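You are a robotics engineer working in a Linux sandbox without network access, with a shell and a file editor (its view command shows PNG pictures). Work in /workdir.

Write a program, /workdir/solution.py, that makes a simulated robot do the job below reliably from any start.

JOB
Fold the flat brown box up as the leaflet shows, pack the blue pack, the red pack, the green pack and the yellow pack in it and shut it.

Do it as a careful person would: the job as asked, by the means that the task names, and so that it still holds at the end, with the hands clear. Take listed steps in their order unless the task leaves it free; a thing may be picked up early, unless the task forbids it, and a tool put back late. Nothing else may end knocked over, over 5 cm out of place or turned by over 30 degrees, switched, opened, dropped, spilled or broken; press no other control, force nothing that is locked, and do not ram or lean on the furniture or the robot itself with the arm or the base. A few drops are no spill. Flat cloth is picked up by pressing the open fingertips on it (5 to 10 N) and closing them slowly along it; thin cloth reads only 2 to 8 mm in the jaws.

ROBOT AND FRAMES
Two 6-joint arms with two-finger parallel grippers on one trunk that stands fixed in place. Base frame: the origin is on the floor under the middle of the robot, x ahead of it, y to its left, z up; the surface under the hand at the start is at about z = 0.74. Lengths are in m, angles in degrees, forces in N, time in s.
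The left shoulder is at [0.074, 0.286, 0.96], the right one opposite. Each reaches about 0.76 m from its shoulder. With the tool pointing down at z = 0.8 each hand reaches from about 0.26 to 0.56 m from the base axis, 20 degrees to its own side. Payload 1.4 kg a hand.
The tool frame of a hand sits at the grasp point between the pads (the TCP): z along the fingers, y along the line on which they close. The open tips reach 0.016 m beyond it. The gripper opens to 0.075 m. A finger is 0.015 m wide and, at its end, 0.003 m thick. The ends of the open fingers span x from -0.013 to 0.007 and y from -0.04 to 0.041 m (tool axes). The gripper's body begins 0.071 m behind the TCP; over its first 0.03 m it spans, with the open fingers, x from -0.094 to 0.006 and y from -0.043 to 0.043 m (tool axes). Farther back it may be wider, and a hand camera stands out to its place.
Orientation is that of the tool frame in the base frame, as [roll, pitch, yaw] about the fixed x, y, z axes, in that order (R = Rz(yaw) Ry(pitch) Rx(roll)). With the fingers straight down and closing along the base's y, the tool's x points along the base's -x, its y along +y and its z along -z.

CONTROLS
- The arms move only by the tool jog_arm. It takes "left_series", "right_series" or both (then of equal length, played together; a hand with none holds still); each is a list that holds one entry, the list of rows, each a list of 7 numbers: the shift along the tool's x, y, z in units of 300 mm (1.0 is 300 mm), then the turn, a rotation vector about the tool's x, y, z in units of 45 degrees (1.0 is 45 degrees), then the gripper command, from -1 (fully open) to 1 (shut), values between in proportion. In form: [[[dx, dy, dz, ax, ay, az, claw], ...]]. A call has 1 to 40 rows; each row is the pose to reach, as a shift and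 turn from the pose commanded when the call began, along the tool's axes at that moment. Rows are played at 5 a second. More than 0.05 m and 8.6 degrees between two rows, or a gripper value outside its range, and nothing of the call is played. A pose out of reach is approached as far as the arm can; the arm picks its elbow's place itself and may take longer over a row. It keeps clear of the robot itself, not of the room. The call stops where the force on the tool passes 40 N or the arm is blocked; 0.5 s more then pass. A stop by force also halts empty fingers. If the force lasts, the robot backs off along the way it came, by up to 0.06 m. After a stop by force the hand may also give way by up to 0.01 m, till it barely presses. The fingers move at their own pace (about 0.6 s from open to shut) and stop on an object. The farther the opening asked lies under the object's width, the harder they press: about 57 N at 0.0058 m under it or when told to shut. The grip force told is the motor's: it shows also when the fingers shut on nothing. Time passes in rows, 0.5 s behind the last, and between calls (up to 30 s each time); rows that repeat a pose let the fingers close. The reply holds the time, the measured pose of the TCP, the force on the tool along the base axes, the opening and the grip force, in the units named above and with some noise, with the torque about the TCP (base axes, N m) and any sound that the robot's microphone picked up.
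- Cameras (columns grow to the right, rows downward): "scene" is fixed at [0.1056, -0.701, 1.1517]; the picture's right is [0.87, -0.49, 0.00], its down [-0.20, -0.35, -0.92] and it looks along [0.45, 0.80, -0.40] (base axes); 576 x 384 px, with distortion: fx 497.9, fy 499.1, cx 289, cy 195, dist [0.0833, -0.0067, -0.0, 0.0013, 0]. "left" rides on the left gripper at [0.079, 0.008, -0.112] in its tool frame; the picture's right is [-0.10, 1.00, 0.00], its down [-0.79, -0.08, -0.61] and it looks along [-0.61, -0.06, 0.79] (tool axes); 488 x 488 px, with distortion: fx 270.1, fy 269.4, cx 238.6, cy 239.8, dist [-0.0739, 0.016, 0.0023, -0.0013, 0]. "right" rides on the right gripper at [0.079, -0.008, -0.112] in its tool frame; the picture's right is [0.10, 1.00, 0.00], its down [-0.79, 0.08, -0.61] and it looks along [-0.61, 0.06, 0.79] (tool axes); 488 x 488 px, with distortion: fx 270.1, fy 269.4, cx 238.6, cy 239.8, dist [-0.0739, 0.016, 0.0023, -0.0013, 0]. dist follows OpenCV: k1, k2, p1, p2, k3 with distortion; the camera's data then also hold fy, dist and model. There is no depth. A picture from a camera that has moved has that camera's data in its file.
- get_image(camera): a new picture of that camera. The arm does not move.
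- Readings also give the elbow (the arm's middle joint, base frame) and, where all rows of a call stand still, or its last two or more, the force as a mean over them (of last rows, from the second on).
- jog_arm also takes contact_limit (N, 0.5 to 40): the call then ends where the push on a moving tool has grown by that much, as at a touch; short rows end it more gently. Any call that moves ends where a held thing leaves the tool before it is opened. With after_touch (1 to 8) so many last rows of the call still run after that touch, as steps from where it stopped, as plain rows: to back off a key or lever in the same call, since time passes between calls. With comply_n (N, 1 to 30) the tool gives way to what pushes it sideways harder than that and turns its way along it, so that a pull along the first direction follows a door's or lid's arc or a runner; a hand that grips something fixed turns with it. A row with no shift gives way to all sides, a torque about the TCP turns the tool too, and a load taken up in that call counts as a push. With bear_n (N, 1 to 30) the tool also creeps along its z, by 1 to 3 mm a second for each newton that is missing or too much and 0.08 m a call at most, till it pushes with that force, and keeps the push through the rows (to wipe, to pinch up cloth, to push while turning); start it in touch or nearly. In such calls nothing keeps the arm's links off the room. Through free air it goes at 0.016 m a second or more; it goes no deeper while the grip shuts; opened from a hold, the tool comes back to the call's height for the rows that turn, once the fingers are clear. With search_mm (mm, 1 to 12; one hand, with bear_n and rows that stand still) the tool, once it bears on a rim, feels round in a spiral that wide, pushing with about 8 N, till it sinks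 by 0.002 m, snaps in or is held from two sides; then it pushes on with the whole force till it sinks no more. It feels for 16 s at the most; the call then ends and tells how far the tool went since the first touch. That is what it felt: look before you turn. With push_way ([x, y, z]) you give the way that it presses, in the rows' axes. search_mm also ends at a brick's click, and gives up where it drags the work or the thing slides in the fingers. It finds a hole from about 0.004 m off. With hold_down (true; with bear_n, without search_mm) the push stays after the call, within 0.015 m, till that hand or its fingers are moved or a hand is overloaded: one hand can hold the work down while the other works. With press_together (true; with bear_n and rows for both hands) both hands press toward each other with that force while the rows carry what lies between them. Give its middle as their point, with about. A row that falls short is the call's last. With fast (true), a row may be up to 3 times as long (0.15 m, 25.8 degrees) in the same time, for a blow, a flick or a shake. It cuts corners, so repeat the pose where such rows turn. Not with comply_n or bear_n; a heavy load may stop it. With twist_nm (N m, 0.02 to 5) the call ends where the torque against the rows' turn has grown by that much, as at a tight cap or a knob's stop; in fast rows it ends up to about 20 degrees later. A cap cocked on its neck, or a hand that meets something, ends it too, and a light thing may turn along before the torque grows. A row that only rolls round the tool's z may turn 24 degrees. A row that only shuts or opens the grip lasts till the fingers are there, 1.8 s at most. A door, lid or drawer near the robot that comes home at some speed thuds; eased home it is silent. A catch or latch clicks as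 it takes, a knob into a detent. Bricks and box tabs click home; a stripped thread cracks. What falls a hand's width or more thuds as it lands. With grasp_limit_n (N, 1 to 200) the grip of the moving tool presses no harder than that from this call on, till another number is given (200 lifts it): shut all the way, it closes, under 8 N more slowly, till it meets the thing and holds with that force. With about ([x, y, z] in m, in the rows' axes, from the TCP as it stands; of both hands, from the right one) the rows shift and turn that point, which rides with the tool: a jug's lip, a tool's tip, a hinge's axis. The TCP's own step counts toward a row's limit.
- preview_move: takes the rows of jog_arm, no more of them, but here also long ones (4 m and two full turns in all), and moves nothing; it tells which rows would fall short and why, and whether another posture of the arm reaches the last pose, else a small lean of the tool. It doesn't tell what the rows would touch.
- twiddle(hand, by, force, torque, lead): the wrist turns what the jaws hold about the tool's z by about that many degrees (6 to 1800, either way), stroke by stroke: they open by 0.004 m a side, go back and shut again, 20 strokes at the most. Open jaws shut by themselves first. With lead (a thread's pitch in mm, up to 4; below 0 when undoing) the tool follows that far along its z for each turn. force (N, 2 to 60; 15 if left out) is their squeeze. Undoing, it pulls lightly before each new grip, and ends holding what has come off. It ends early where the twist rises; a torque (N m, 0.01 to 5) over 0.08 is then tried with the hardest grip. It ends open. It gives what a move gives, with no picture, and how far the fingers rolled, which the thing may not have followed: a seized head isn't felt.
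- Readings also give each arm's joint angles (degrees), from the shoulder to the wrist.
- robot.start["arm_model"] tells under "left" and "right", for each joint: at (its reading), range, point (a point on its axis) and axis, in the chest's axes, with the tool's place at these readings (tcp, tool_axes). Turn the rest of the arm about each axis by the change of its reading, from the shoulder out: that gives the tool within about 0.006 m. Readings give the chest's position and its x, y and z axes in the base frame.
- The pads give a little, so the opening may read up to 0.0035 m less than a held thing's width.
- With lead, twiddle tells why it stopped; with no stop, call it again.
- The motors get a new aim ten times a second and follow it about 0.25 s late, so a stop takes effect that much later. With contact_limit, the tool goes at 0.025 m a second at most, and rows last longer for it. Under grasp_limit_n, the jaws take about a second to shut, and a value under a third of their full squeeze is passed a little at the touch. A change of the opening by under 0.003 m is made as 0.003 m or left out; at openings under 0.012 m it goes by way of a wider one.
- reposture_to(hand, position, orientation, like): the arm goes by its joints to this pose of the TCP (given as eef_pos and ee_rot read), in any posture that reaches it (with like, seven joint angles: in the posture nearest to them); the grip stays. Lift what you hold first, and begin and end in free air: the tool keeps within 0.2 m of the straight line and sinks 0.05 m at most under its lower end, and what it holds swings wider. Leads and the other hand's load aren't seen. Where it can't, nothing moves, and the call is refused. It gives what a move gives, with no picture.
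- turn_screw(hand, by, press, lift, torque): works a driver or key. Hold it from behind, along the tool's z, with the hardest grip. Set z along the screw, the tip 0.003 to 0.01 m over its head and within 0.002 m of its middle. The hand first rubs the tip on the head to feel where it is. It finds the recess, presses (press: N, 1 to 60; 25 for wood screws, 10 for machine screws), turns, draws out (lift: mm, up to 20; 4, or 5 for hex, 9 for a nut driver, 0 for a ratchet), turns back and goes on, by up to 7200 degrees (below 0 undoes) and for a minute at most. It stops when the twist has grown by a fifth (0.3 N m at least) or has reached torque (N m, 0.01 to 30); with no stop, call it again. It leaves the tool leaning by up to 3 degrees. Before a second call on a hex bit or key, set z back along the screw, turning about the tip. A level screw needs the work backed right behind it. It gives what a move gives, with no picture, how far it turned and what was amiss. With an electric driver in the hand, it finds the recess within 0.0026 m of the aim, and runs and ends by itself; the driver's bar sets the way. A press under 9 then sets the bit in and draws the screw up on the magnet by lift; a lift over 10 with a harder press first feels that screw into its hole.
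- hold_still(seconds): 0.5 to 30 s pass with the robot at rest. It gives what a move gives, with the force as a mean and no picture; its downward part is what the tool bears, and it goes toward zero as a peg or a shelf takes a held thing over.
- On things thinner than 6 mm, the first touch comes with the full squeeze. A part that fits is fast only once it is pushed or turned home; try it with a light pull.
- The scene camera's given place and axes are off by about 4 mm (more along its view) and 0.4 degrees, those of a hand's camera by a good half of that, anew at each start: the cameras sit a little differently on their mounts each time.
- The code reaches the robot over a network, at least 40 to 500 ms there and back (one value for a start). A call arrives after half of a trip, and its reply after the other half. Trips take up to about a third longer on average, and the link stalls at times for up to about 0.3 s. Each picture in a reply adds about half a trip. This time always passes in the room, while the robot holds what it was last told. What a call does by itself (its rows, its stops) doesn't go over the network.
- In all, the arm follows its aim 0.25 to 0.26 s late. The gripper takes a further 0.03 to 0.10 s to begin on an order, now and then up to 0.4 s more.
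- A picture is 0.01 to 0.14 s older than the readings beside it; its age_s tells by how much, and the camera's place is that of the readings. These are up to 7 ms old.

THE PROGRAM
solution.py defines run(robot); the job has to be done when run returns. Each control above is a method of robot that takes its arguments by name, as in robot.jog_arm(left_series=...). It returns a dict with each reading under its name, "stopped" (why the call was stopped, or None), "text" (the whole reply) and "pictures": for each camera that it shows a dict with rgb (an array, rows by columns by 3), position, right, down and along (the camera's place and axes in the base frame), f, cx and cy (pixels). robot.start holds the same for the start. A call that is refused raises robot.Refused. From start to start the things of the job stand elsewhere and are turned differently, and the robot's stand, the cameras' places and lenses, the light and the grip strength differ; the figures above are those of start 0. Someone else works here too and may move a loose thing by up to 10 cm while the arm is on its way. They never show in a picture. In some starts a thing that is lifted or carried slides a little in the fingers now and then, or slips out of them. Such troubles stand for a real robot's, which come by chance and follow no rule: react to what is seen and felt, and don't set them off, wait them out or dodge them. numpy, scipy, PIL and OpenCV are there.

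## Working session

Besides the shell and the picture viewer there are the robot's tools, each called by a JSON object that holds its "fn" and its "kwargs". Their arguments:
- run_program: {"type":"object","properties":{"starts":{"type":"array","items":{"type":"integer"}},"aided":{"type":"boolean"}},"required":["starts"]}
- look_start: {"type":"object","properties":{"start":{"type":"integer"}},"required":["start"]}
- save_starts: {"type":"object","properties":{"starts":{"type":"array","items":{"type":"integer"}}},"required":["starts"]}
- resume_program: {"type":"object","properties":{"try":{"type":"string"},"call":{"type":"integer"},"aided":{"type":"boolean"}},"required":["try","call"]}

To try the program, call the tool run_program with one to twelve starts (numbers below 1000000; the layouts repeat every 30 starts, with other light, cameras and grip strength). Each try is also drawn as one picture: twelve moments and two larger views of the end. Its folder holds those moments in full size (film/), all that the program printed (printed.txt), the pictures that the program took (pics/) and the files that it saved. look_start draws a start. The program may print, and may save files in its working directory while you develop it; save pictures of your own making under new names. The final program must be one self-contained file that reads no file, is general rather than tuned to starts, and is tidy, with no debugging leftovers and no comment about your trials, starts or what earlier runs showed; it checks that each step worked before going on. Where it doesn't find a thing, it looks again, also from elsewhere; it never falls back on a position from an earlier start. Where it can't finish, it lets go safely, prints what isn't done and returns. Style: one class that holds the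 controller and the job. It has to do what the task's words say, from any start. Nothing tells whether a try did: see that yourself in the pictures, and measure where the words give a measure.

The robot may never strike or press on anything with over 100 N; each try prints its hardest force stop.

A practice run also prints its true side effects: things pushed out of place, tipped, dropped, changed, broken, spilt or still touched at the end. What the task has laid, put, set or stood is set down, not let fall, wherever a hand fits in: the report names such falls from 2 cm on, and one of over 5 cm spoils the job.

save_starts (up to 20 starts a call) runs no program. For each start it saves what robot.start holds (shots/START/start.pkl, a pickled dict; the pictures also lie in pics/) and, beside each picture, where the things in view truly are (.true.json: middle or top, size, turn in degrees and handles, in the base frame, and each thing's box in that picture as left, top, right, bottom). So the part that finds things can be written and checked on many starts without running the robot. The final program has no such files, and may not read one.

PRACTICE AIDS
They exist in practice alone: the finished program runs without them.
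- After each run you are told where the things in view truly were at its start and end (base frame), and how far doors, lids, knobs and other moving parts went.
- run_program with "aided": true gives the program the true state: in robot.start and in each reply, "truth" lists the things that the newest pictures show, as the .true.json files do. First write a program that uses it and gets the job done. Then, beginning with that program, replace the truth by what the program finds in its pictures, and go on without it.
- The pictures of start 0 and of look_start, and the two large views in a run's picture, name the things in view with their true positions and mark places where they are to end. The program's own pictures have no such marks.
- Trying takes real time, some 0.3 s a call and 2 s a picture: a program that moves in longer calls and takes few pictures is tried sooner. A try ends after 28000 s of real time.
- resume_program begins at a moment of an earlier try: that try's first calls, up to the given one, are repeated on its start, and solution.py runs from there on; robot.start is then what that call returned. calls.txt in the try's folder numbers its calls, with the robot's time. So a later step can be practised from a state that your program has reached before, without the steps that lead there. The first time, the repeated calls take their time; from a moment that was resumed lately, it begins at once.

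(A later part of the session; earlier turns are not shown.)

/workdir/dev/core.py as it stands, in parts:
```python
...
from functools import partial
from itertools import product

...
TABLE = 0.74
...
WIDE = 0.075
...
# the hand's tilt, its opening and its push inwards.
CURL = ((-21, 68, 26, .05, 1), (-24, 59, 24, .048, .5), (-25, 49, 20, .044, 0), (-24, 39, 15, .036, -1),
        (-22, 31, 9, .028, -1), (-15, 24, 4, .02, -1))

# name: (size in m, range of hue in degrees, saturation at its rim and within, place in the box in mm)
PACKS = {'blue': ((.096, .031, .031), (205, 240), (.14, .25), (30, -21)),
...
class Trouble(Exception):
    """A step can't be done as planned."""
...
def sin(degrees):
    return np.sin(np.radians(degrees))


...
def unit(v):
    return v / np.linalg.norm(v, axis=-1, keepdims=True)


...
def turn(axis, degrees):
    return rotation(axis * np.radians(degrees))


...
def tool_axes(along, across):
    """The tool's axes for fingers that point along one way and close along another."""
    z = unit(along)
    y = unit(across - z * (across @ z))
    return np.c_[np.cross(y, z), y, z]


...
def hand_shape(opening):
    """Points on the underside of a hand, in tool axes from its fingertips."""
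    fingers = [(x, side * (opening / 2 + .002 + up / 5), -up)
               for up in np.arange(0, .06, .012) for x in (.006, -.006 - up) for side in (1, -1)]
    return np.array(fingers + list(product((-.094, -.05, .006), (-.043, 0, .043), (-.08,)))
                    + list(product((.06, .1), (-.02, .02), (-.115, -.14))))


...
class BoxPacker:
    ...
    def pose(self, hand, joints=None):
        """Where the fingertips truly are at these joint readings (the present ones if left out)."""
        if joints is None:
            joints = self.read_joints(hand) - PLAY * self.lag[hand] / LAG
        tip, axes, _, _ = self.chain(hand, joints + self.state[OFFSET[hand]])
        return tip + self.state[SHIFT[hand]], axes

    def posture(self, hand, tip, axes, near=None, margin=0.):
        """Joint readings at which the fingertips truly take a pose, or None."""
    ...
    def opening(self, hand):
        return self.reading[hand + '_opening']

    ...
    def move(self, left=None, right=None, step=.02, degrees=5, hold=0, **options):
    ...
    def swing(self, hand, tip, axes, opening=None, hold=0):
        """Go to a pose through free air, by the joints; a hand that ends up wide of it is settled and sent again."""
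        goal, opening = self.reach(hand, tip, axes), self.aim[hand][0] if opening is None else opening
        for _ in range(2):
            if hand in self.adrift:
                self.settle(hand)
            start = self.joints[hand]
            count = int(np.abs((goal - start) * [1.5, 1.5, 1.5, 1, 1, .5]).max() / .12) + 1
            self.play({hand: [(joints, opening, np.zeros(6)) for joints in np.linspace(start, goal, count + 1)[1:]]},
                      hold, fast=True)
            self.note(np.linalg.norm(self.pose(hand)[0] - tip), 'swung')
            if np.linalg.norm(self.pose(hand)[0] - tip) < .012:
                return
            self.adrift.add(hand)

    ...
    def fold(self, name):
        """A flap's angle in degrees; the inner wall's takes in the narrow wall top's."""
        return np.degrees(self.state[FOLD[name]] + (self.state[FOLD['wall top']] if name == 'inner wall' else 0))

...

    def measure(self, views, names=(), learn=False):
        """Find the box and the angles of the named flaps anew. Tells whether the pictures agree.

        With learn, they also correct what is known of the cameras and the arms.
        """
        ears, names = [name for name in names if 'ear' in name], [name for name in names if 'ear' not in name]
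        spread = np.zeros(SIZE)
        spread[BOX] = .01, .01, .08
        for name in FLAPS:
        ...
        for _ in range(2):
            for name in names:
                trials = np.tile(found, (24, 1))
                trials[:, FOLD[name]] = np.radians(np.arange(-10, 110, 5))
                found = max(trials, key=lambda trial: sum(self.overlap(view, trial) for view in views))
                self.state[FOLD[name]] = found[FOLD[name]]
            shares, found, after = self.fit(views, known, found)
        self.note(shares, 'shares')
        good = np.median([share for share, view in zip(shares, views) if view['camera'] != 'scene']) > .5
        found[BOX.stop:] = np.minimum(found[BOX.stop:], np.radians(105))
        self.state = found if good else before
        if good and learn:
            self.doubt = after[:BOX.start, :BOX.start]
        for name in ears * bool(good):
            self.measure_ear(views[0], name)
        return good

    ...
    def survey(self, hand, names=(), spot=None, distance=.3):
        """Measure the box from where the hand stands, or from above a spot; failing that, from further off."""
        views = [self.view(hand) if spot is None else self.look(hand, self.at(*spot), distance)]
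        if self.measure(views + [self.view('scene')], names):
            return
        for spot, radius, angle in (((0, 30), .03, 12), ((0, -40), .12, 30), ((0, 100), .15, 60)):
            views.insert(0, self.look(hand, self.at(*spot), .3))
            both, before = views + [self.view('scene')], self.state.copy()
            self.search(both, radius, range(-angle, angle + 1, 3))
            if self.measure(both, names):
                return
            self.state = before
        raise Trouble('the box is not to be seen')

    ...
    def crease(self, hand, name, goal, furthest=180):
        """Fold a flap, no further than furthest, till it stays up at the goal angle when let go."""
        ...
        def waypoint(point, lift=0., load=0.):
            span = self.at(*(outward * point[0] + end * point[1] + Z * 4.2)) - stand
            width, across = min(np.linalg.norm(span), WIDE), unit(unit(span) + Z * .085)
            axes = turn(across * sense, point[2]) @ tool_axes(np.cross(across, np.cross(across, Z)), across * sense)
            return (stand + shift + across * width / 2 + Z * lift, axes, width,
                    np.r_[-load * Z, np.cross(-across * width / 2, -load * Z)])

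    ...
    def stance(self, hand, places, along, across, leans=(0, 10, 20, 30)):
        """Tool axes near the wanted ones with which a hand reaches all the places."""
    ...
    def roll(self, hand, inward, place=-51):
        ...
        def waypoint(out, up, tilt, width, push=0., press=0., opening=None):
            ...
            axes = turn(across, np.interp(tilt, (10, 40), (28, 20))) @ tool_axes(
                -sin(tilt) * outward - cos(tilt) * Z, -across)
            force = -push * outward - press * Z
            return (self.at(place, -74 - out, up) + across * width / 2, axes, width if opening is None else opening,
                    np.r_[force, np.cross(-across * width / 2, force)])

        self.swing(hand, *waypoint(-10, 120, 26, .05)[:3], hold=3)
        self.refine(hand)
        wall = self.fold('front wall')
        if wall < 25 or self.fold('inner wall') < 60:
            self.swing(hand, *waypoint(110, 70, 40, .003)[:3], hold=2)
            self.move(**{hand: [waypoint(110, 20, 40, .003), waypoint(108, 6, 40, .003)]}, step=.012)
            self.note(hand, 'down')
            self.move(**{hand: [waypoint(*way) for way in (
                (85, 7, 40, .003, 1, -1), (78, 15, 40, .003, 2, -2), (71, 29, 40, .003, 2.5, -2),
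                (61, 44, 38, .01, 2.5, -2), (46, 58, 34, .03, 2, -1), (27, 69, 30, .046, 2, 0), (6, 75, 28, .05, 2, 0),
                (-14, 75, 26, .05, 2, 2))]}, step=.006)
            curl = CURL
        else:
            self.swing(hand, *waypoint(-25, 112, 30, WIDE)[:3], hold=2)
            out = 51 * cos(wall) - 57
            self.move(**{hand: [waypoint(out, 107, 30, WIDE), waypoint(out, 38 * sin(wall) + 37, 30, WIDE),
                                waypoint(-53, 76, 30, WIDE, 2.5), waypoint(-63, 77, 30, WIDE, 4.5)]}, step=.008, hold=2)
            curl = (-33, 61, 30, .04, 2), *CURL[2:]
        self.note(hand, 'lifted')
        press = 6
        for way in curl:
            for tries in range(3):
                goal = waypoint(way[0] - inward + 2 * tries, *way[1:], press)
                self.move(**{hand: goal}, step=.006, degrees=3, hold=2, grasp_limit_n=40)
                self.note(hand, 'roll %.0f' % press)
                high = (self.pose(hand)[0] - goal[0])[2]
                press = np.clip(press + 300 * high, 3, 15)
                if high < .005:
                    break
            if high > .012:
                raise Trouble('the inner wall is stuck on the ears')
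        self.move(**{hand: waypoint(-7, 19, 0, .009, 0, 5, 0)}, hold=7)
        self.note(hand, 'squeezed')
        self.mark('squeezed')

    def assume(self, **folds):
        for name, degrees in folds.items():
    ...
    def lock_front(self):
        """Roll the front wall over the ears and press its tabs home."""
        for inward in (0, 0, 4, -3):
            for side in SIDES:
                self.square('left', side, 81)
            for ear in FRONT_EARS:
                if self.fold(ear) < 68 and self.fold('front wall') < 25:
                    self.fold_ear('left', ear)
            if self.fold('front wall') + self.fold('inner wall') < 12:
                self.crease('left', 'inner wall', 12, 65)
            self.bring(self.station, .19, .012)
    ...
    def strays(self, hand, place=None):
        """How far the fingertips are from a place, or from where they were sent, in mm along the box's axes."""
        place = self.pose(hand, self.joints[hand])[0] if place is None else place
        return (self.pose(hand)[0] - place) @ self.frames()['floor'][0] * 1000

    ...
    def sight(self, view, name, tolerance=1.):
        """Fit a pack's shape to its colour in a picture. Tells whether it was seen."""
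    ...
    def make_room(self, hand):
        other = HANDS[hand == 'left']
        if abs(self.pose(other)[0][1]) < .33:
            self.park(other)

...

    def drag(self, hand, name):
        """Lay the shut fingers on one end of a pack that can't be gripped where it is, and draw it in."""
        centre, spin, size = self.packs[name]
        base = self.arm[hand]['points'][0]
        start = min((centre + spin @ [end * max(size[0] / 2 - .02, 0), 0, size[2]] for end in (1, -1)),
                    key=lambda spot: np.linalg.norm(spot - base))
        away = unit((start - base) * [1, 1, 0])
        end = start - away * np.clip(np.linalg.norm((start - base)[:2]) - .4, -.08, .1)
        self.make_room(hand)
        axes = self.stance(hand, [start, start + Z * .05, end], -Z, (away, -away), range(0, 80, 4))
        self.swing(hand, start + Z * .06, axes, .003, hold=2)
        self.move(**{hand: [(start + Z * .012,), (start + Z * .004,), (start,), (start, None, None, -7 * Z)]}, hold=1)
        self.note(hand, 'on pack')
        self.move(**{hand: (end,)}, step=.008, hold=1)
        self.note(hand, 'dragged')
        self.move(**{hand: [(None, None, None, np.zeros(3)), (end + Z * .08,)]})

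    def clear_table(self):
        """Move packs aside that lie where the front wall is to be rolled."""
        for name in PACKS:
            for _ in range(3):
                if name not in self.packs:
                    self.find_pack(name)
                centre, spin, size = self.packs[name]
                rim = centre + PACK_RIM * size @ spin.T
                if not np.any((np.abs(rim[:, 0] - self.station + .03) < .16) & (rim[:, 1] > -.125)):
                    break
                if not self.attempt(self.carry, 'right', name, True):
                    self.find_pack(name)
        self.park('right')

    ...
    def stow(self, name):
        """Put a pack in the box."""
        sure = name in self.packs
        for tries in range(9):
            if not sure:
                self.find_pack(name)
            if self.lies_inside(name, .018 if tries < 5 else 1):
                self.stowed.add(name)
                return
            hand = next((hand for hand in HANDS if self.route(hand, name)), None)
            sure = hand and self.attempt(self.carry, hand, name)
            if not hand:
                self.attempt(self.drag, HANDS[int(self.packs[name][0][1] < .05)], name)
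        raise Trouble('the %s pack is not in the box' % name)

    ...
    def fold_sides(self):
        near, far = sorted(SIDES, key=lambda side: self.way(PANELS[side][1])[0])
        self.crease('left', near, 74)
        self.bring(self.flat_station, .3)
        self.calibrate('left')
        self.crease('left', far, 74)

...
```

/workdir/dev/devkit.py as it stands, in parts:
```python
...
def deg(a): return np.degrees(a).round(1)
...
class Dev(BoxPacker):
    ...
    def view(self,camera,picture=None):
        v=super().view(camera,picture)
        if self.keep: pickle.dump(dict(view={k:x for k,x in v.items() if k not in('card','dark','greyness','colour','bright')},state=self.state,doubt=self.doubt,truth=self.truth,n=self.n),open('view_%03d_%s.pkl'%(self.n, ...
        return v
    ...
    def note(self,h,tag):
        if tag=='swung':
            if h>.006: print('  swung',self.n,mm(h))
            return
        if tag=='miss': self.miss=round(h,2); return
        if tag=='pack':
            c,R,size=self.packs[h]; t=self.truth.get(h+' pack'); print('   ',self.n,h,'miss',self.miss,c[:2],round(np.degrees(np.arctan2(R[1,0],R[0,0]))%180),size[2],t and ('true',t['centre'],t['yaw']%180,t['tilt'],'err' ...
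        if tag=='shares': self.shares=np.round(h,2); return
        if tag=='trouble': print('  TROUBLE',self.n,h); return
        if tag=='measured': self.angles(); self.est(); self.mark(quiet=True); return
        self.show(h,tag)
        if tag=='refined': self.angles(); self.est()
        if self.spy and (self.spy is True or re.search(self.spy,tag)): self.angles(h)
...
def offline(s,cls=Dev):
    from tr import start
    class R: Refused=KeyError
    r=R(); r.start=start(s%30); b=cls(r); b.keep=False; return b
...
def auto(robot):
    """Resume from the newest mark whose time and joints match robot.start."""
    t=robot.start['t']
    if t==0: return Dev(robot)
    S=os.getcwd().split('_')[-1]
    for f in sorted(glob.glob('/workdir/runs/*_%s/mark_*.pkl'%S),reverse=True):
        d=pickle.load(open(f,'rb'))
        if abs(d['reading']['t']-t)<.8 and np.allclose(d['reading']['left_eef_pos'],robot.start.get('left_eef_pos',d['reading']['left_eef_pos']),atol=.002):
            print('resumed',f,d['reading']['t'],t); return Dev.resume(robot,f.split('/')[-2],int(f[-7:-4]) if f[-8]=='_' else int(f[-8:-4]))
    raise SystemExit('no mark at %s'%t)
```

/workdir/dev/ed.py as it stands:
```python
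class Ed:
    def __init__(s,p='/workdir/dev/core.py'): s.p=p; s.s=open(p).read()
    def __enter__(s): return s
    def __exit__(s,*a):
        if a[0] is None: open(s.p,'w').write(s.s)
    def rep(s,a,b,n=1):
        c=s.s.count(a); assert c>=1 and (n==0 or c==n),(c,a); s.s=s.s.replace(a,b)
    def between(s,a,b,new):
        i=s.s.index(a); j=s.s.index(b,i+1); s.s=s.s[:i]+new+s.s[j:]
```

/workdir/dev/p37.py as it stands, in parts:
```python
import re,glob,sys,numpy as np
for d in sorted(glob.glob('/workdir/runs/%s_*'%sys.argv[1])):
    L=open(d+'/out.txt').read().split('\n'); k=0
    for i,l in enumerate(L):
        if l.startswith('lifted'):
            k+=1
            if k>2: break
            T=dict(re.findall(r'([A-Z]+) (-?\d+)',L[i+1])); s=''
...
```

View /workdir/v/a.png

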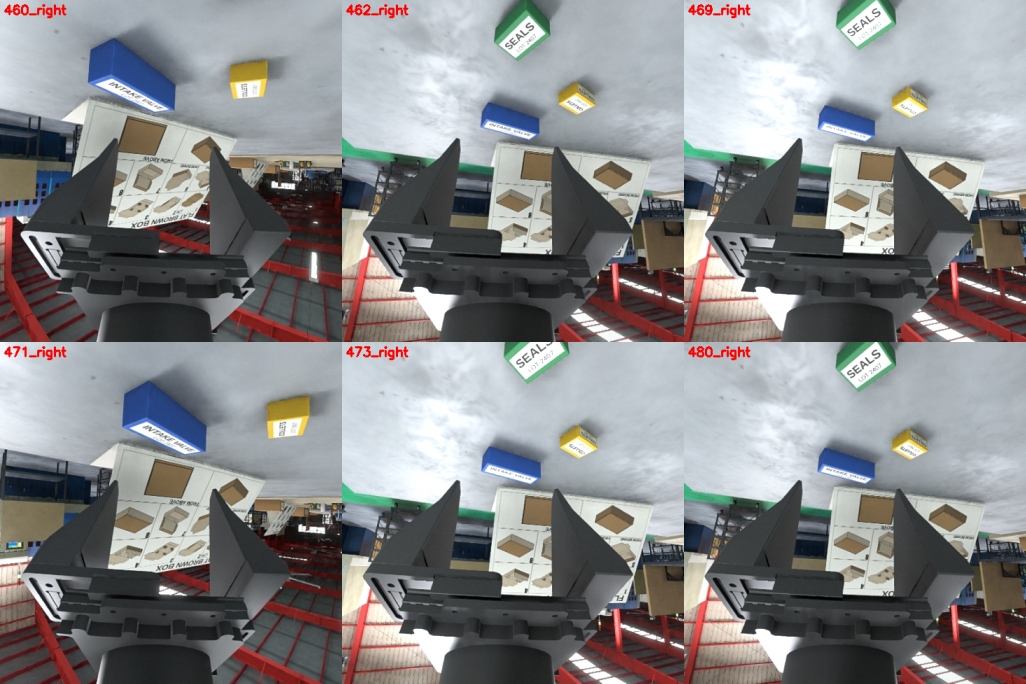

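```bash
cd /workdir/dev; cat > p39.py <<'EOF'
from devkit import *
b=offline(26); h='right'; base=b.arm[h]['points'][0]; print(b.arm[h]['points'],deg(b.arm[h]['range']))
for x in (.74,.76,.78,.80,.82):
    p=np.array([x,-.135,TABLE+.031]); away=unit((p-base)*[1,1,0]); side=np.cross(Z,away)
    for nm,way in (('rad',away),('-rad',-away),('tan',side),('-tan',-side)):
        res=[]
        for lean in range(30,84,6):
            ax=tool_axes(turn(np.cross(away,Z),lean)@-Z,way); j=b.posture(h,p,ax,margin=.05)
            if j is not None:
                low=min((p+hand_shape(.003)@ax.T)[20:,2])-TABLE
                res.append('%d:e%.0f,c%.0f'%(lean,deg(j[2]),low*1e3))
        print(x,nm,*res)
EOF
python3 p39.py
```

```text
[[ 0.0601 -0.3     0.9191]
 [ 0.0788 -0.2929  0.96  ]
 [ 0.1629 -0.2611  1.2082]
 [ 0.3984 -0.172   1.1925]
 [ 0.4358 -0.1579  1.1188]
 [ 0.3989 -0.1715  1.0832]] [[-148.  173.]
 [ -88.  118.]
 [   2.  175.]
 [ -88.   88.]
 [   2.  178.]
 [-118.  118.]]
0.74 rad 42:e32,c62 48:e50,c53 54:e60,c43 60:e66,c34 66:e70,c24 72:e72,c15 78:e72,c6
0.74 -rad 42:e32,c62 48:e50,c53 54:e60,c43 60:e66,c34 66:e70,c24 72:e72,c15 78:e72,c6
0.74 tan 54:e44,c18 60:e57,c2 66:e65,c-14 72:e70,c-29 78:e74,c-43
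0.74 -tan
0.76 rad 48:e31,c53 54:e47,c43 60:e55,c34 66:e60,c24 72:e63,c15 78:e63,c6
0.76 -rad 48:e31,c53 54:e47,c43 60:e55,c34 66:e60,c24 72:e63,c15 78:e63,c6
0.76 tan 60:e43,c2 66:e54,c-14 72:e61,c-29 78:e64,c-43
0.76 -tan
0.78 rad 54:e24,c43 60:e41,c34 66:e48,c24 72:e51,c15 78:e51,c6
0.78 -rad 54:e24,c43 60:e41,c34 66:e48,c24 72:e51,c15 78:e51,c6
0.78 tan 66:e38,c-14 72:e48,c-29 78:e53,c-43
0.78 -tan
0.8 rad 66:e27,c24 72:e34,c15 78:e35,c6
0.8 -rad 66:e27,c24 72:e34,c15 78:e35,c6
0.8 tan 72:e28,c-29 78:e38,c-43
0.8 -tan
0.82 rad
0.82 -rad
0.82 tan
0.82 -tan
```

```bash
cd /workdir/dev; cat > /tmp/e.py <<'EOF'
from ed import Ed
with Ed() as e:
    e.between("    def drag(self, hand, name):","    def clear_table(",'''    def drag(self, hand, name, further):
        """Lay the shut fingers on one end of a pack that can't be gripped where it is, and draw it in."""
        base = self.arm[hand]['points'][0]
        self.make_room(hand)
        for looked in (False, True):
            centre, spin, size = self.packs[name]
            start = min((centre + spin @ [end * max(size[0] / 2 - .024, 0), 0, size[2]] for end in (1, -1)),
                        key=lambda spot: np.linalg.norm(spot - base))
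            away = unit((start - base) * [1, 1, 0])
            start, end = start + away * further, start - away * np.clip((start - base) @ away - .4, -.08, .1)
            axes = self.stance(hand, [start + away * .01, start + Z * .05, end], -Z, (away, -away), range(0, 73, 3))
            self.swing(hand, start + Z * .055, axes, .003, hold=2)
            if not looked:
                self.sight(self.view(hand), name)
                self.note(name, 'pack')
        self.move(**{hand: [(start + Z * .012,), (start + Z * .004,), (start,), (start, None, None, -5 * Z)]}, hold=1)
        self.note(hand, 'on pack')
        self.move(**{hand: (end,)}, step=.008, hold=1)
        self.note(hand, 'dragged')
        self.move(**{hand: [(None, None, None, np.zeros(3)), (end + Z * .08,)]})

''')
    e.rep("        sure = name in self.packs\n","        sure, offsets = name in self.packs, cycle((.004, .016, -.008))\n")
    e.rep("HANDS[int(self.packs[name][0][1] < .05)], name)","HANDS[int(self.packs[name][0][1] < .05)], name, next(offsets))")
    e.rep("from itertools import product","from itertools import cycle, product")
    # survey threshold
    e.rep("def measure(self, views, names=(), learn=False):","def measure(self, views, names=(), learn=False, least=.5):")
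    e.rep("if view['camera'] != 'scene']) > .5","if view['camera'] != 'scene']) > least")
    e.rep("if self.measure(views + [self.view('scene')], names):","if self.measure(views + [self.view('scene')], names, least=.72):")
    e.rep("self.crease('left', near, 74)","self.crease('left', near, 80)")
    e.rep("self.crease('left', far, 74)","self.crease('left', far, 80)")
    # roll
    e.between("CURL = (","# name: (size","""CURL = ((-22, 68, 26, .05, 1), (-28, 59, 24, .05, .5), (-29, 49, 20, .046, 0), (-27, 39, 15, .038, -1),
        (-23, 31, 9, .029, -1), (-15, 24, 4, .02, -1))

""")
    e.rep("way[0] - inward + 2 * tries","way[0] - inward + tries")
    e.rep("for inward in (0, 0, 4, -3):","for inward in (0, 0, 3, -3):")
    e.rep("""        wall = self.fold('front wall')
        if wall < 25 or self.fold('inner wall') < 60:""","""        wall, inner = self.fold('front wall'), self.fold('inner wall')
        if wall < 25 or inner < 56:""")
    e.rep("""            self.move(**{hand: [waypoint(out, 107, 30, WIDE), waypoint(out, 38 * sin(wall) + 37, 30, WIDE),
                                waypoint(-53, 76, 30, WIDE, 2.5), waypoint(-63, 77, 30, WIDE, 4.5)]}, step=.008, hold=2)
""","""            self.move(**{hand: [waypoint(*way) for way in (
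                (out, 107, 30, WIDE), (out, 38 * sin(wall) + 37, 30, WIDE), (-53, 76, 30, WIDE, 2.5),
                (-63, 77, 30, WIDE, 4.5))]}, step=.008, hold=2)
            if inner < 85:
                self.move(**{hand: [waypoint(-54, 86, 38, .072, 4), waypoint(-31, 84, 48, .054, 3.5)]}, step=.006, hold=2)
""")
    e.rep("""        self.note(hand, 'squeezed')
""","""        self.note(hand, 'squeezed')
        if not .007 < self.opening(hand) < .013 or abs(self.strays(hand)[1]) > 28:
            raise Trouble('the two walls are not in the fingers')
""")
    e.rep("if np.linalg.norm(self.pose(hand)[0] - tip) < .012:","if np.linalg.norm(self.pose(hand)[0] - tip) < .014:")
with Ed('/workdir/dev/devkit.py') as e:
    e.rep("if h>.006: print","if h>.014: print")
EOF
PYTHONPATH=/workdir/dev python3 /tmp/e.py; cd ..; grep -h swung runs/086_*/out.txt | awk '$3>12' | wc -l; grep -h -A1 swung runs/086_*/out.txt | awk '/swung/{if(p>12 && $2-n<=3) print n,p,"->",$3; p=$3;n=$2}'; grep -E 'MARK.*(raise the back|before roll)' runs/086_start{26,4}/out.txt | head -5; ./cn 086_start26 457; ./cn 086_start4 323
```

```text
10
298 13.3 -> 6.1
210 13.6 -> 10.5
runs/086_start26/out.txt:MARK 272 before roll t 606.2
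runs/086_start26/out.txt:MARK 457 DONE raise the back wall t 990.2
runs/086_start4/out.txt:MARK 279 before roll t 646.7
runs/086_start4/out.txt:MARK 323 before roll t 732.4
runs/086_start4/out.txt:MARK 381 before roll t 856.1
458 990.8 s get_image

323 733.2 s get_image
```

```bash
cd /workdir; ./mk2 '' '' 'top|lifted|squeezed|over|folded|entered|dragged|patted|on pack' "b.begin,b.until={'26':('pack the blue',None),'4':('lock the front','fold the wings')}[os.getcwd().split('start')[-1]]"
```

```text
(no output)
```

{"fn": "resume_program", "kwargs": {"try": "086_start26", "call": 458, "aided": true}}

```text
start 26: the program ran to its end; ended at 1321 s after 158 calls; force stops 0; side effects: none; picture: runs/087_start26/film.png
truly, at the start (base frame, m): flat brown box middle [0.54, 0.18, 0.741], turned 30.0 degrees; blue pack middle [0.749, -0.097, 0.755], turned 84.0 degrees; flat brown box inside top [0.539, 0.182, 0.743], turned 30.0 degrees; red pack middle [0.411, -0.072, 0.754], turned -83.0 degrees; green pack middle [0.597, -0.142, 0.75], turned 157.0 degrees; yellow pack middle [0.66, -0.031, 0.749], turned -105.0 degrees; flat brown box left back ear middle [0.389, 0.205, 0.741], turned to 0.0 degrees (shut 90.0, open 0.0); flat brown box left lid wing middle [0.351, 0.293, 0.741], turned to 0.0 degrees (shut 90.0, open 0.0); flat brown box left side middle [0.436, 0.121, 0.741], turned to 0.0 degrees (shut 90.0, open 0.0); flat brown box back wall middle [0.492, 0.265, 0.741], turned to -0.0 degrees (shut 90.0, open 0.0); flat brown box lid middle [0.447, 0.344, 0.741], turned to -0.0 degrees (shut 90.0, open 0.0); flat brown box lid flap middle [0.404, 0.42, 0.741], turned to 0.0 degrees (shut 90.0, open 0.0); flat brown box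 left front ear middle [0.486, 0.035, 0.741], turned to -0.0 degrees (shut 90.0, open 0.0); flat brown box right back ear middle [0.596, 0.323, 0.741], turned to 0.0 degrees (shut 90.0, open 0.0); flat brown box front wall middle [0.588, 0.096, 0.741], turned to -0.0 degrees (shut 90.0, open 0.0); flat brown box right lid wing middle [0.54, 0.4, 0.741], turned to 0.0 degrees (shut 90.0, open 0.0)
truly, at the end (base frame, m): flat brown box inside top [0.421, 0.181, 0.743], turned -1.0 degrees; flat brown box left back ear middle [0.351, 0.251, 0.764], turned to 89.4 degrees (shut 90.0, open 0.0); flat brown box back wall middle [0.422, 0.254, 0.764], turned to 87.4 degrees (shut 90.0, open 0.0); flat brown box left lid wing middle [0.332, 0.185, 0.766], turned to 100.8 degrees (shut 90.0, open 0.0); flat brown box lid middle [0.421, 0.186, 0.783], turned to 95.3 degrees (shut 90.0, open 0.0); flat brown box left side middle [0.324, 0.18, 0.764], turned to 90.2 degrees (shut 90.0, open 0.0); flat brown box wall top middle [0.42, 0.108, 0.787], turned to 78.8 degrees (shut 90.0, open 0.0); flat brown box right side middle [0.517, 0.178, 0.764], turned to 89.7 degrees (shut 90.0, open 0.0); flat brown box inner wall middle [0.42, 0.112, 0.766], turned to 100.2 degrees (shut 90.0, open 0.0); flat brown box front wall middle [0.42, 0.105, 0.764], turned to 89.5 degrees (shut 90.0, open 0.0)
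truly, parts that move: flat brown box left back ear turns from 90 (shut) to 0 (open) degrees: 0 at the start, -25.9 to 156.6 on the way, 89.4 at the end; flat brown box left lid wing turns from 90 (shut) to 0 (open) degrees: 0 at the start, 0 to 172 on the way, 100.8 at the end; flat brown box left side turns from 90 (shut) to 0 (open) degrees: 0 at the start, 0 to 145.4 on the way, 90.2 at the end; flat brown box back wall turns from 90 (shut) to 0 (open) degrees: -0 at the start, -0.4 to 90.6 on the way, 87.4 at the end; flat brown box lid turns from 90 (shut) to 0 (open) degrees: -0 at the start, -0.2 to 95.3 on the way, 95.3 at the end; flat brown box lid flap turns from 90 (shut) to 0 (open) degrees: 0 at the start, 0 to 125.9 on the way, 84.4 at the end; flat brown box left front ear turns from 90 (shut) to 0 (open) degrees: -0 at the start, -25.9 to 139.2 on the way, 89.6 at the end; flat brown box right back ear turns from 90 (shut) to 0 (open) degrees: 0 at the start, -12 to 154.7 on the way, 90.1 at the end
```

{"fn": "resume_program", "kwargs": {"try": "086_start4", "call": 323, "aided": true}}

```text
start 4: the program crashed; ended at 734 s after 0 calls; force stops 1, the hardest at 40 N; side effects: none; picture: runs/088_start4/film.png
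truly, at the start (base frame, m): flat brown box middle [0.49, 0.014, 0.741], turned 0.0 degrees; blue pack middle [0.513, -0.313, 0.755], turned 86.0 degrees; flat brown box inside top [0.49, 0.016, 0.743], turned 0.0 degrees; red pack middle [0.619, -0.307, 0.754], turned 153.0 degrees; green pack middle [0.665, -0.182, 0.75], turned 29.0 degrees; yellow pack middle [0.378, -0.211, 0.749], turned -117.0 degrees; flat brown box left back ear middle [0.371, 0.11, 0.741], turned to 0.0 degrees (shut 90.0, open 0.0); flat brown box left side middle [0.371, 0.014, 0.741], turned to 0.0 degrees (shut 90.0, open 0.0); flat brown box left lid wing middle [0.38, 0.205, 0.741], turned to 0.0 degrees (shut 90.0, open 0.0); flat brown box left front ear middle [0.371, -0.085, 0.741], turned to -0.0 degrees (shut 90.0, open 0.0); flat brown box back wall middle [0.49, 0.111, 0.741], turned to -0.0 degrees (shut 90.0, open 0.0); flat brown box inner wall middle [0.49, -0.134, 0.741], turned to 0.0 degrees (shut 90.0, open 0.0); flat brown box wall top middle [0.49, -0.109, 0.741], turned to -0.0 degrees (shut 90.0, open 0.0); flat brown box lid middle [0.489, 0.202, 0.741], turned to 0.0 degrees (shut 90.0, open 0.0); flat brown box front wall middle [0.49, -0.083, 0.741], turned to -0.0 degrees (shut 90.0, open 0.0); flat brown box lid flap middle [0.489, 0.289, 0.741], turned to 0.0 degrees (shut 90.0, open 0.0)
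truly, at the end (base frame, m): flat brown box middle [0.43, 0.189, 0.742], turned 0.0 degrees; blue pack middle [0.513, -0.313, 0.755], turned 86.0 degrees; flat brown box inside top [0.43, 0.191, 0.743], turned 0.0 degrees; red pack middle [0.619, -0.307, 0.754], turned 153.0 degrees; green pack middle [0.665, -0.182, 0.75], turned 29.0 degrees; yellow pack middle [0.378, -0.211, 0.749], turned -117.0 degrees; flat brown box left side middle [0.328, 0.19, 0.764], turned to 76.2 degrees (shut 90.0, open 0.0); flat brown box left back ear middle [0.353, 0.261, 0.769], turned to 87.7 degrees (shut 90.0, open 0.0); flat brown box left front ear middle [0.354, 0.112, 0.77], turned to 75.9 degrees (shut 90.0, open 0.0); flat brown box inner wall middle [0.429, 0.092, 0.802], turned to 54.3 degrees (shut 90.0, open 0.0); flat brown box front wall middle [0.429, 0.1, 0.759], turned to 49.8 degrees (shut 90.0, open 0.0); flat brown box wall top middle [0.429, 0.084, 0.779], turned to 10.4 degrees (shut 90.0, open 0.0); flat brown box back wall middle [0.43, 0.286, 0.742], turned to 0.0 degrees (shut 90.0, open 0.0); flat brown box right back ear middle [0.505, 0.261, 0.767], turned to 86.3 degrees (shut 90.0, open 0.0); flat brown box right front ear middle [0.501, 0.113, 0.768], turned to 80.6 degrees (shut 90.0, open 0.0); flat brown box right side middle [0.529, 0.189, 0.764], turned to 82.1 degrees (shut 90.0, open 0.0)
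truly, parts that move: flat brown box left back ear turns from 90 (shut) to 0 (open) degrees: 0 at the start, -0.2 to 150.4 on the way, 87.7 at the end; flat brown box left side turns from 90 (shut) to 0 (open) degrees: 0 at the start, 0 to 134.2 on the way, 76.2 at the end; flat brown box left lid wing turns from 90 (shut) to 0 (open) degrees: 0 at the start, 0 to 0.1 on the way, 0.1 at the end; flat brown box left front ear turns from 90 (shut) to 0 (open) degrees: -0 at the start, -0.2 to 134.1 on the way, 75.9 at the end; flat brown box back wall turns from 90 (shut) to 0 (open) degrees: -0 at the start, -0.6 to 0.9 on the way, 0 at the end; flat brown box inner wall turns from 90 (shut) to 0 (open) degrees: 0 at the start, 0 to 86.9 on the way, 54.3 at the end; flat brown box wall top turns from 90 (shut) to 0 (open) degrees: -0 at the start, -0 to 22.2 on the way, 10.4 at the end; flat brown box lid turns from 90 (shut) to 0 (open) degrees: 0 at the start, -0.2 to 0.3 on the way, -0 at the end
no mark at 733.2
```

```bash
cd /workdir; sed -i "s/-t)<.8 and/-t)<1.6 and/" dev/devkit.py; ./t 087_start26 'pack the blue' 30 150 '^ est'
```

```text
===== pack the blue pack
 460 blue miss 0.55 [0.763 -0.1099] 82 0.031 ('true', [0.749, -0.097, 0.755], 84.0, 0, 'err', array([14. , -12.9]))
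 TROUBLE 460 the blue pack is out of reach
 464 blue miss 0.36 [0.7678 -0.1031] 83 0.031 ('true', [0.749, -0.097, 0.755], 84.0, 0, 'err', array([18.8, -6.1]))
on pack 466 r tip [337.5 -318.1 27.8] err [-2.4 -1.1 -3.2] F [-3. -0. 6.] w 3.7 N 0.0
 467 true 0.422 0.184 0 LF 66 LLW 101 LBE 89 RLW 92 BW 42 LS 90 RBE 89 RFE 90
dragged 468 r tip [234.8 -341.4 21.7] err [-4. 0.1 -9.3] F [3. 2. 3.] w 3.7 N 0.0
 469 true 0.422 0.184 0 LF 66 LLW 101 LBE 89 RLW 92 BW 42 LS 90 RBE 89 FW 90 RFE 90
 474 blue miss 0.33 [0.6812 -0.1373] 69 0.031 ('true', [0.66, -0.125, 0.755], 70.0, 0, 'err', array([21.2, -12.3]))
down 475 r tip [255.7 -324.9 10.3] err [0. 0. 0.] F [0. 0. 1.] w 61.6 N 0.1
gripped 477 r tip [254.8 -324.2 8.1] err [0. 0. 0.] F [1. 0. 1.] w 30.4 N 9.8
carried 478 r tip [-2.6 -207. 41.6] err [0. 0. 0.] F [2. 0. -2.] w 30.4 N 9.8
set 479 r tip [2.5 -206.3 6. ] err [0. 0. 0.] F [-1. -1. 2.] w 30.4 N 9.6
 481 blue miss 0.58 [0.431 -0.0199] 51 0.031 ('true', [0.421, -0.025, 0.755], 50.0, 0, 'err', array([10. , 5.1]))
 487 blue miss 0.23 [0.4262 -0.0211] 50 0.031 ('true', [0.421, -0.025, 0.755], 50.0, 0, 'err', array([5.2, 3.9]))
down 488 l tip [-1.2 -209.4 3.7] err [0. 0. 0.] F [1. -0. 0.] w 55.5 N 0.0
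gripped 490 l tip [-1. -209.6 3.6] err [0. 0. 0.] F [-0. -1. 2.] w 30.4 N 10.1
carried 491 l tip [27.8 -18.8 59.8] err [0. 0. 0.] F [2. -1. -1.] w 30.4 N 10.2
set 492 l tip [28.6 -19.7 6.1] err [0. 0. 0.] F [0. 0. 2.] w 30.4 N 9.9
 494 blue miss 0.25 [0.4551 0.171 ] 0 0.031 ('true', [0.45, 0.165, 0.758], 0.0, 0, 'err', array([5.1, 6. ]))
MARK 494 DONE pack the blue pack t 1068.6
===== pack the red pack
 497 red miss 0.3 [0.4255 -0.1876] 67 0.028 ('true', [0.42, -0.183, 0.754], 66.0, 0, 'err', array([5.5, -4.6]))
down 498 r tip [-4.4 -378.9 2.6] err [0. 0. 0.] F [0. -0. 1.] w 51.2 N 0.1
gripped 500 r tip [-5.7 -379.2 1. ] err [0. 0. 0.] F [-0. 0. 3.] w 27.2 N 14.4
 TROUBLE 501 a move was cut short: stopped in row 9 (right hand): the held thing left the tool
 507 red miss 0.38 [0.426 -0.1354] 67 0.028 ('true', [0.422, -0.134, 0.754], 66.0, 0, 'err', array([4. , -1.4]))
down 508 r tip [-4.2 -327.7 3.4] err [0. 0. 0.] F [0. -0. 1.] w 53.6 N 0.0
gripped 510 r tip [-4.6 -328.5 1.9] err [0. 0. 0.] F [-0. 0. 2.] w 27.2 N 15.3
carried 511 r tip [-0.5 -206.6 44.7] err [0. 0. 0.] F [-2. -2. -1.] w 27.2 N 15.1
```

{"fn": "resume_program", "kwargs": {"try": "086_start4", "call": 323, "aided": true}}

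```text
start 4: the program crashed; ended at 734 s after 0 calls; force stops 0; side effects: none; picture: runs/089_start4/film.png
truly, at the start (base frame, m): flat brown box middle [0.49, 0.014, 0.741], turned 0.0 degrees; blue pack middle [0.513, -0.313, 0.755], turned 86.0 degrees; flat brown box inside top [0.49, 0.016, 0.743], turned 0.0 degrees; red pack middle [0.619, -0.307, 0.754], turned 153.0 degrees; green pack middle [0.665, -0.182, 0.75], turned 29.0 degrees; yellow pack middle [0.378, -0.211, 0.749], turned -117.0 degrees; flat brown box left back ear middle [0.371, 0.11, 0.741], turned to 0.0 degrees (shut 90.0, open 0.0); flat brown box left side middle [0.371, 0.014, 0.741], turned to 0.0 degrees (shut 90.0, open 0.0); flat brown box left lid wing middle [0.38, 0.205, 0.741], turned to 0.0 degrees (shut 90.0, open 0.0); flat brown box left front ear middle [0.371, -0.085, 0.741], turned to -0.0 degrees (shut 90.0, open 0.0); flat brown box back wall middle [0.49, 0.111, 0.741], turned to -0.0 degrees (shut 90.0, open 0.0); flat brown box inner wall middle [0.49, -0.134, 0.741], turned to 0.0 degrees (shut 90.0, open 0.0); flat brown box wall top middle [0.49, -0.109, 0.741], turned to -0.0 degrees (shut 90.0, open 0.0); flat brown box lid middle [0.489, 0.202, 0.741], turned to 0.0 degrees (shut 90.0, open 0.0); flat brown box front wall middle [0.49, -0.083, 0.741], turned to -0.0 degrees (shut 90.0, open 0.0); flat brown box lid flap middle [0.489, 0.289, 0.741], turned to 0.0 degrees (shut 90.0, open 0.0)
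truly, at the end (base frame, m): flat brown box middle [0.43, 0.189, 0.742], turned 0.0 degrees; blue pack middle [0.513, -0.313, 0.755], turned 86.0 degrees; flat brown box inside top [0.43, 0.191, 0.743], turned 0.0 degrees; red pack middle [0.619, -0.307, 0.754], turned 153.0 degrees; green pack middle [0.665, -0.182, 0.75], turned 29.0 degrees; yellow pack middle [0.378, -0.211, 0.749], turned -117.0 degrees; flat brown box left side middle [0.328, 0.19, 0.764], turned to 76.2 degrees (shut 90.0, open 0.0); flat brown box left back ear middle [0.353, 0.261, 0.769], turned to 87.7 degrees (shut 90.0, open 0.0); flat brown box left front ear middle [0.354, 0.112, 0.77], turned to 75.9 degrees (shut 90.0, open 0.0); flat brown box inner wall middle [0.429, 0.092, 0.802], turned to 54.3 degrees (shut 90.0, open 0.0); flat brown box front wall middle [0.429, 0.1, 0.759], turned to 49.8 degrees (shut 90.0, open 0.0); flat brown box wall top middle [0.429, 0.084, 0.779], turned to 10.4 degrees (shut 90.0, open 0.0); flat brown box back wall middle [0.43, 0.286, 0.742], turned to 0.0 degrees (shut 90.0, open 0.0); flat brown box right back ear middle [0.505, 0.261, 0.767], turned to 86.3 degrees (shut 90.0, open 0.0); flat brown box right front ear middle [0.501, 0.113, 0.768], turned to 80.6 degrees (shut 90.0, open 0.0); flat brown box right side middle [0.529, 0.189, 0.764], turned to 82.1 degrees (shut 90.0, open 0.0)
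truly, parts that move: flat brown box left back ear turns from 90 (shut) to 0 (open) degrees: 0 at the start, 0 to 87.7 on the way, 87.7 at the end; flat brown box left side turns from 90 (shut) to 0 (open) degrees: 0 at the start, 0 to 76.2 on the way, 76.2 at the end; flat brown box left lid wing turns from 90 (shut) to 0 (open) degrees: 0 at the start, 0 to 0 on the way, 0 at the end; flat brown box left front ear turns from 90 (shut) to 0 (open) degrees: -0 at the start, -0 to 75.9 on the way, 75.9 at the end; flat brown box back wall turns from 90 (shut) to 0 (open) degrees: -0 at the start, -0 to -0 on the way, 0 at the end; flat brown box inner wall turns from 90 (shut) to 0 (open) degrees: 0 at the start, 0 to 54.3 on the way, 54.3 at the end; flat brown box wall top turns from 90 (shut) to 0 (open) degrees: -0 at the start, -0 to 10.4 on the way, 10.4 at the end; flat brown box lid turns from 90 (shut) to 0 (open) degrees: 0 at the start, 0 to 0 on the way, 0 at the end
no mark at 733.2
```

```bash
cd /workdir; ./t 089_start4 'pinned' 50 130 '^ est|refined'; python3 dev/p37.py 089
```

```text
(no output)
```

```bash
cd /workdir; grep -n "t)<" dev/devkit.py | cut -c1-120; python3 -c "
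import pickle,sys; sys.path.insert(0,'dev')
d=pickle.load(open('runs/086_start4/mark_323.pkl','rb')); print(d['reading']['t'],d['reading']['left_eef_pos'],d['n'])"; sed -n 316,328p runs/086_start4/calls.txt | cut -c1-100; cat runs/089_start4/printed.txt | tail -5
```

```text
93:        if abs(d['reading']['t']-t)<1.6 and np.allclose(d['reading']['left_eef_pos'],robot.start.get('left_eef_pos',d
732.4 [0.3348, 0.1848, 0.8489] 323
316 723.5 s jog_arm
317 726.1 s jog_arm
318 727.4 s jog_arm
319 728.7 s jog_arm
320 730.3 s jog_arm
321 732.4 s jog_arm
322 732.7 s get_image
323 733.2 s get_image
324 736.0 s jog_arm
325 740.1 s jog_arm
326 744.6 s jog_arm
327 745.0 s get_image
328 745.6 s get_image
no mark at 733.2
```

```bash
cd /workdir; ls runs/089_start4 runs/087_start26 | head -20; head -2 runs/087_start26/out.txt; cat runs/089_start4/out.txt; sed -n 86,97p dev/devkit.py
```

```text
runs/087_start26:
calls.txt
film
film.png
mark_494.pkl
mark_529.pkl
mark_552.pkl
mark_577.pkl
mark_580.pkl
mark_611.pkl
out.txt
pics
printed.txt
solution.py
view_460_right.pkl
view_462_right.pkl
view_464_right.pkl
view_472_right.pkl
view_474_right.pkl
view_481_right.pkl
resumed /workdir/runs/086_start26/mark_457.pkl 990.2 990.8
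===== pack the blue pack
def auto(robot):
    """Resume from the newest mark whose time and joints match robot.start."""
    t=robot.start['t']
    if t==0: return Dev(robot)
    S=os.getcwd().split('_')[-1]
    for f in sorted(glob.glob('/workdir/runs/*_%s/mark_*.pkl'%S),reverse=True):
        d=pickle.load(open(f,'rb'))
        if abs(d['reading']['t']-t)<1.6 and np.allclose(d['reading']['left_eef_pos'],robot.start.get('left_eef_pos',d['reading']['left_eef_pos']),atol=.002):
            print('resumed',f,d['reading']['t'],t); return Dev.resume(robot,f.split('/')[-2],int(f[-7:-4]) if f[-8]=='_' else int(f[-8:-4]))
    raise SystemExit('no mark at %s'%t)
```

```bash
cd /workdir; sed -i "s/atol=.002/atol=.008/" dev/devkit.py
```

```text
(no output)
```

{"fn": "resume_program", "kwargs": {"try": "086_start4", "call": 323, "aided": true}}

```text
start 4: the program ran to its end; ended at 937 s after 99 calls; force stops 0; side effects: none; picture: runs/090_start4/film.png
truly, at the start (base frame, m): flat brown box middle [0.49, 0.014, 0.741], turned 0.0 degrees; blue pack middle [0.513, -0.313, 0.755], turned 86.0 degrees; flat brown box inside top [0.49, 0.016, 0.743], turned 0.0 degrees; red pack middle [0.619, -0.307, 0.754], turned 153.0 degrees; green pack middle [0.665, -0.182, 0.75], turned 29.0 degrees; yellow pack middle [0.378, -0.211, 0.749], turned -117.0 degrees; flat brown box left back ear middle [0.371, 0.11, 0.741], turned to 0.0 degrees (shut 90.0, open 0.0); flat brown box left side middle [0.371, 0.014, 0.741], turned to 0.0 degrees (shut 90.0, open 0.0); flat brown box left lid wing middle [0.38, 0.205, 0.741], turned to 0.0 degrees (shut 90.0, open 0.0); flat brown box left front ear middle [0.371, -0.085, 0.741], turned to -0.0 degrees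 (shut 90.0, open 0.0); flat brown box back wall middle [0.49, 0.111, 0.741], turned to -0.0 degrees (shut 90.0, open 0.0); flat brown box inner wall middle [0.49, -0.134, 0.741], turned to 0.0 degrees (shut 90.0, open 0.0); flat brown box wall top middle [0.49, -0.109, 0.741], turned to -0.0 degrees (shut 90.0, open 0.0); flat brown box lid middle [0.489, 0.202, 0.741], turned to 0.0 degrees (shut 90.0, open 0.0); flat brown box front wall middle [0.49, -0.083, 0.741], turned to -0.0 degrees (shut 90.0, open 0.0); flat brown box lid flap middle [0.489, 0.289, 0.741], turned to 0.0 degrees (shut 90.0, open 0.0)
truly, at the end (base frame, m): flat brown box middle [0.427, 0.182, 0.742], turned 2.0 degrees; blue pack middle [0.513, -0.313, 0.755], turned 86.0 degrees; flat brown box inside top [0.426, 0.184, 0.743], turned 2.0 degrees; red pack middle [0.619, -0.307, 0.754], turned 153.0 degrees; green pack middle [0.665, -0.182, 0.75], turned 29.0 degrees; yellow pack middle [0.378, -0.211, 0.749], turned -117.0 degrees; flat brown box left lid wing middle [0.313, 0.37, 0.742], turned to 0.1 degrees (shut 90.0, open 0.0); flat brown box lid middle [0.422, 0.37, 0.741], turned to 0.0 degrees (shut 90.0, open 0.0); flat brown box left back ear middle [0.353, 0.252, 0.764], turned to 87.6 degrees (shut 90.0, open 0.0); flat brown box lid flap middle [0.419, 0.457, 0.742], turned to 0.1 degrees (shut 90.0, open 0.0); flat brown box back wall middle [0.424, 0.279, 0.742], turned to -0.0 degrees (shut 90.0, open 0.0); flat brown box left side middle [0.33, 0.18, 0.764], turned to 88.8 degrees (shut 90.0, open 0.0); flat brown box right back ear middle [0.496, 0.256, 0.764], turned to 86.2 degrees (shut 90.0, open 0.0); flat brown box right lid wing middle [0.53, 0.376, 0.742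], turned to 0.3 degrees (shut 90.0, open 0.0); flat brown box wall top middle [0.428, 0.111, 0.787], turned to 77.8 degrees (shut 90.0, open 0.0); flat brown box right side middle [0.523, 0.185, 0.764], turned to 88.8 degrees (shut 90.0, open 0.0)
truly, parts that move: flat brown box left back ear turns from 90 (shut) to 0 (open) degrees: 0 at the start, 0 to 87.7 on the way, 87.6 at the end; flat brown box left side turns from 90 (shut) to 0 (open) degrees: 0 at the start, 0 to 91.7 on the way, 88.8 at the end; flat brown box left lid wing turns from 90 (shut) to 0 (open) degrees: 0 at the start, 0 to 0.1 on the way, 0.1 at the end; flat brown box left front ear turns from 90 (shut) to 0 (open) degrees: -0 at the start, -0 to 106.2 on the way, 89.6 at the end; flat brown box back wall turns from 90 (shut) to 0 (open) degrees: -0 at the start, -0.6 to 0.3 on the way, -0 at the end; flat brown box inner wall turns from 90 (shut) to 0 (open) degrees: 0 at the start, 0 to 125 on the way, 101.1 at the end; flat brown box wall top turns from 90 (shut) to 0 (open) degrees: -0 at the start, -1.6 to 79.6 on the way, 77.8 at the end; flat brown box lid turns from 90 (shut) to 0 (open) degrees: 0 at the start, 0 to 0 on the way, 0 at the end
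```

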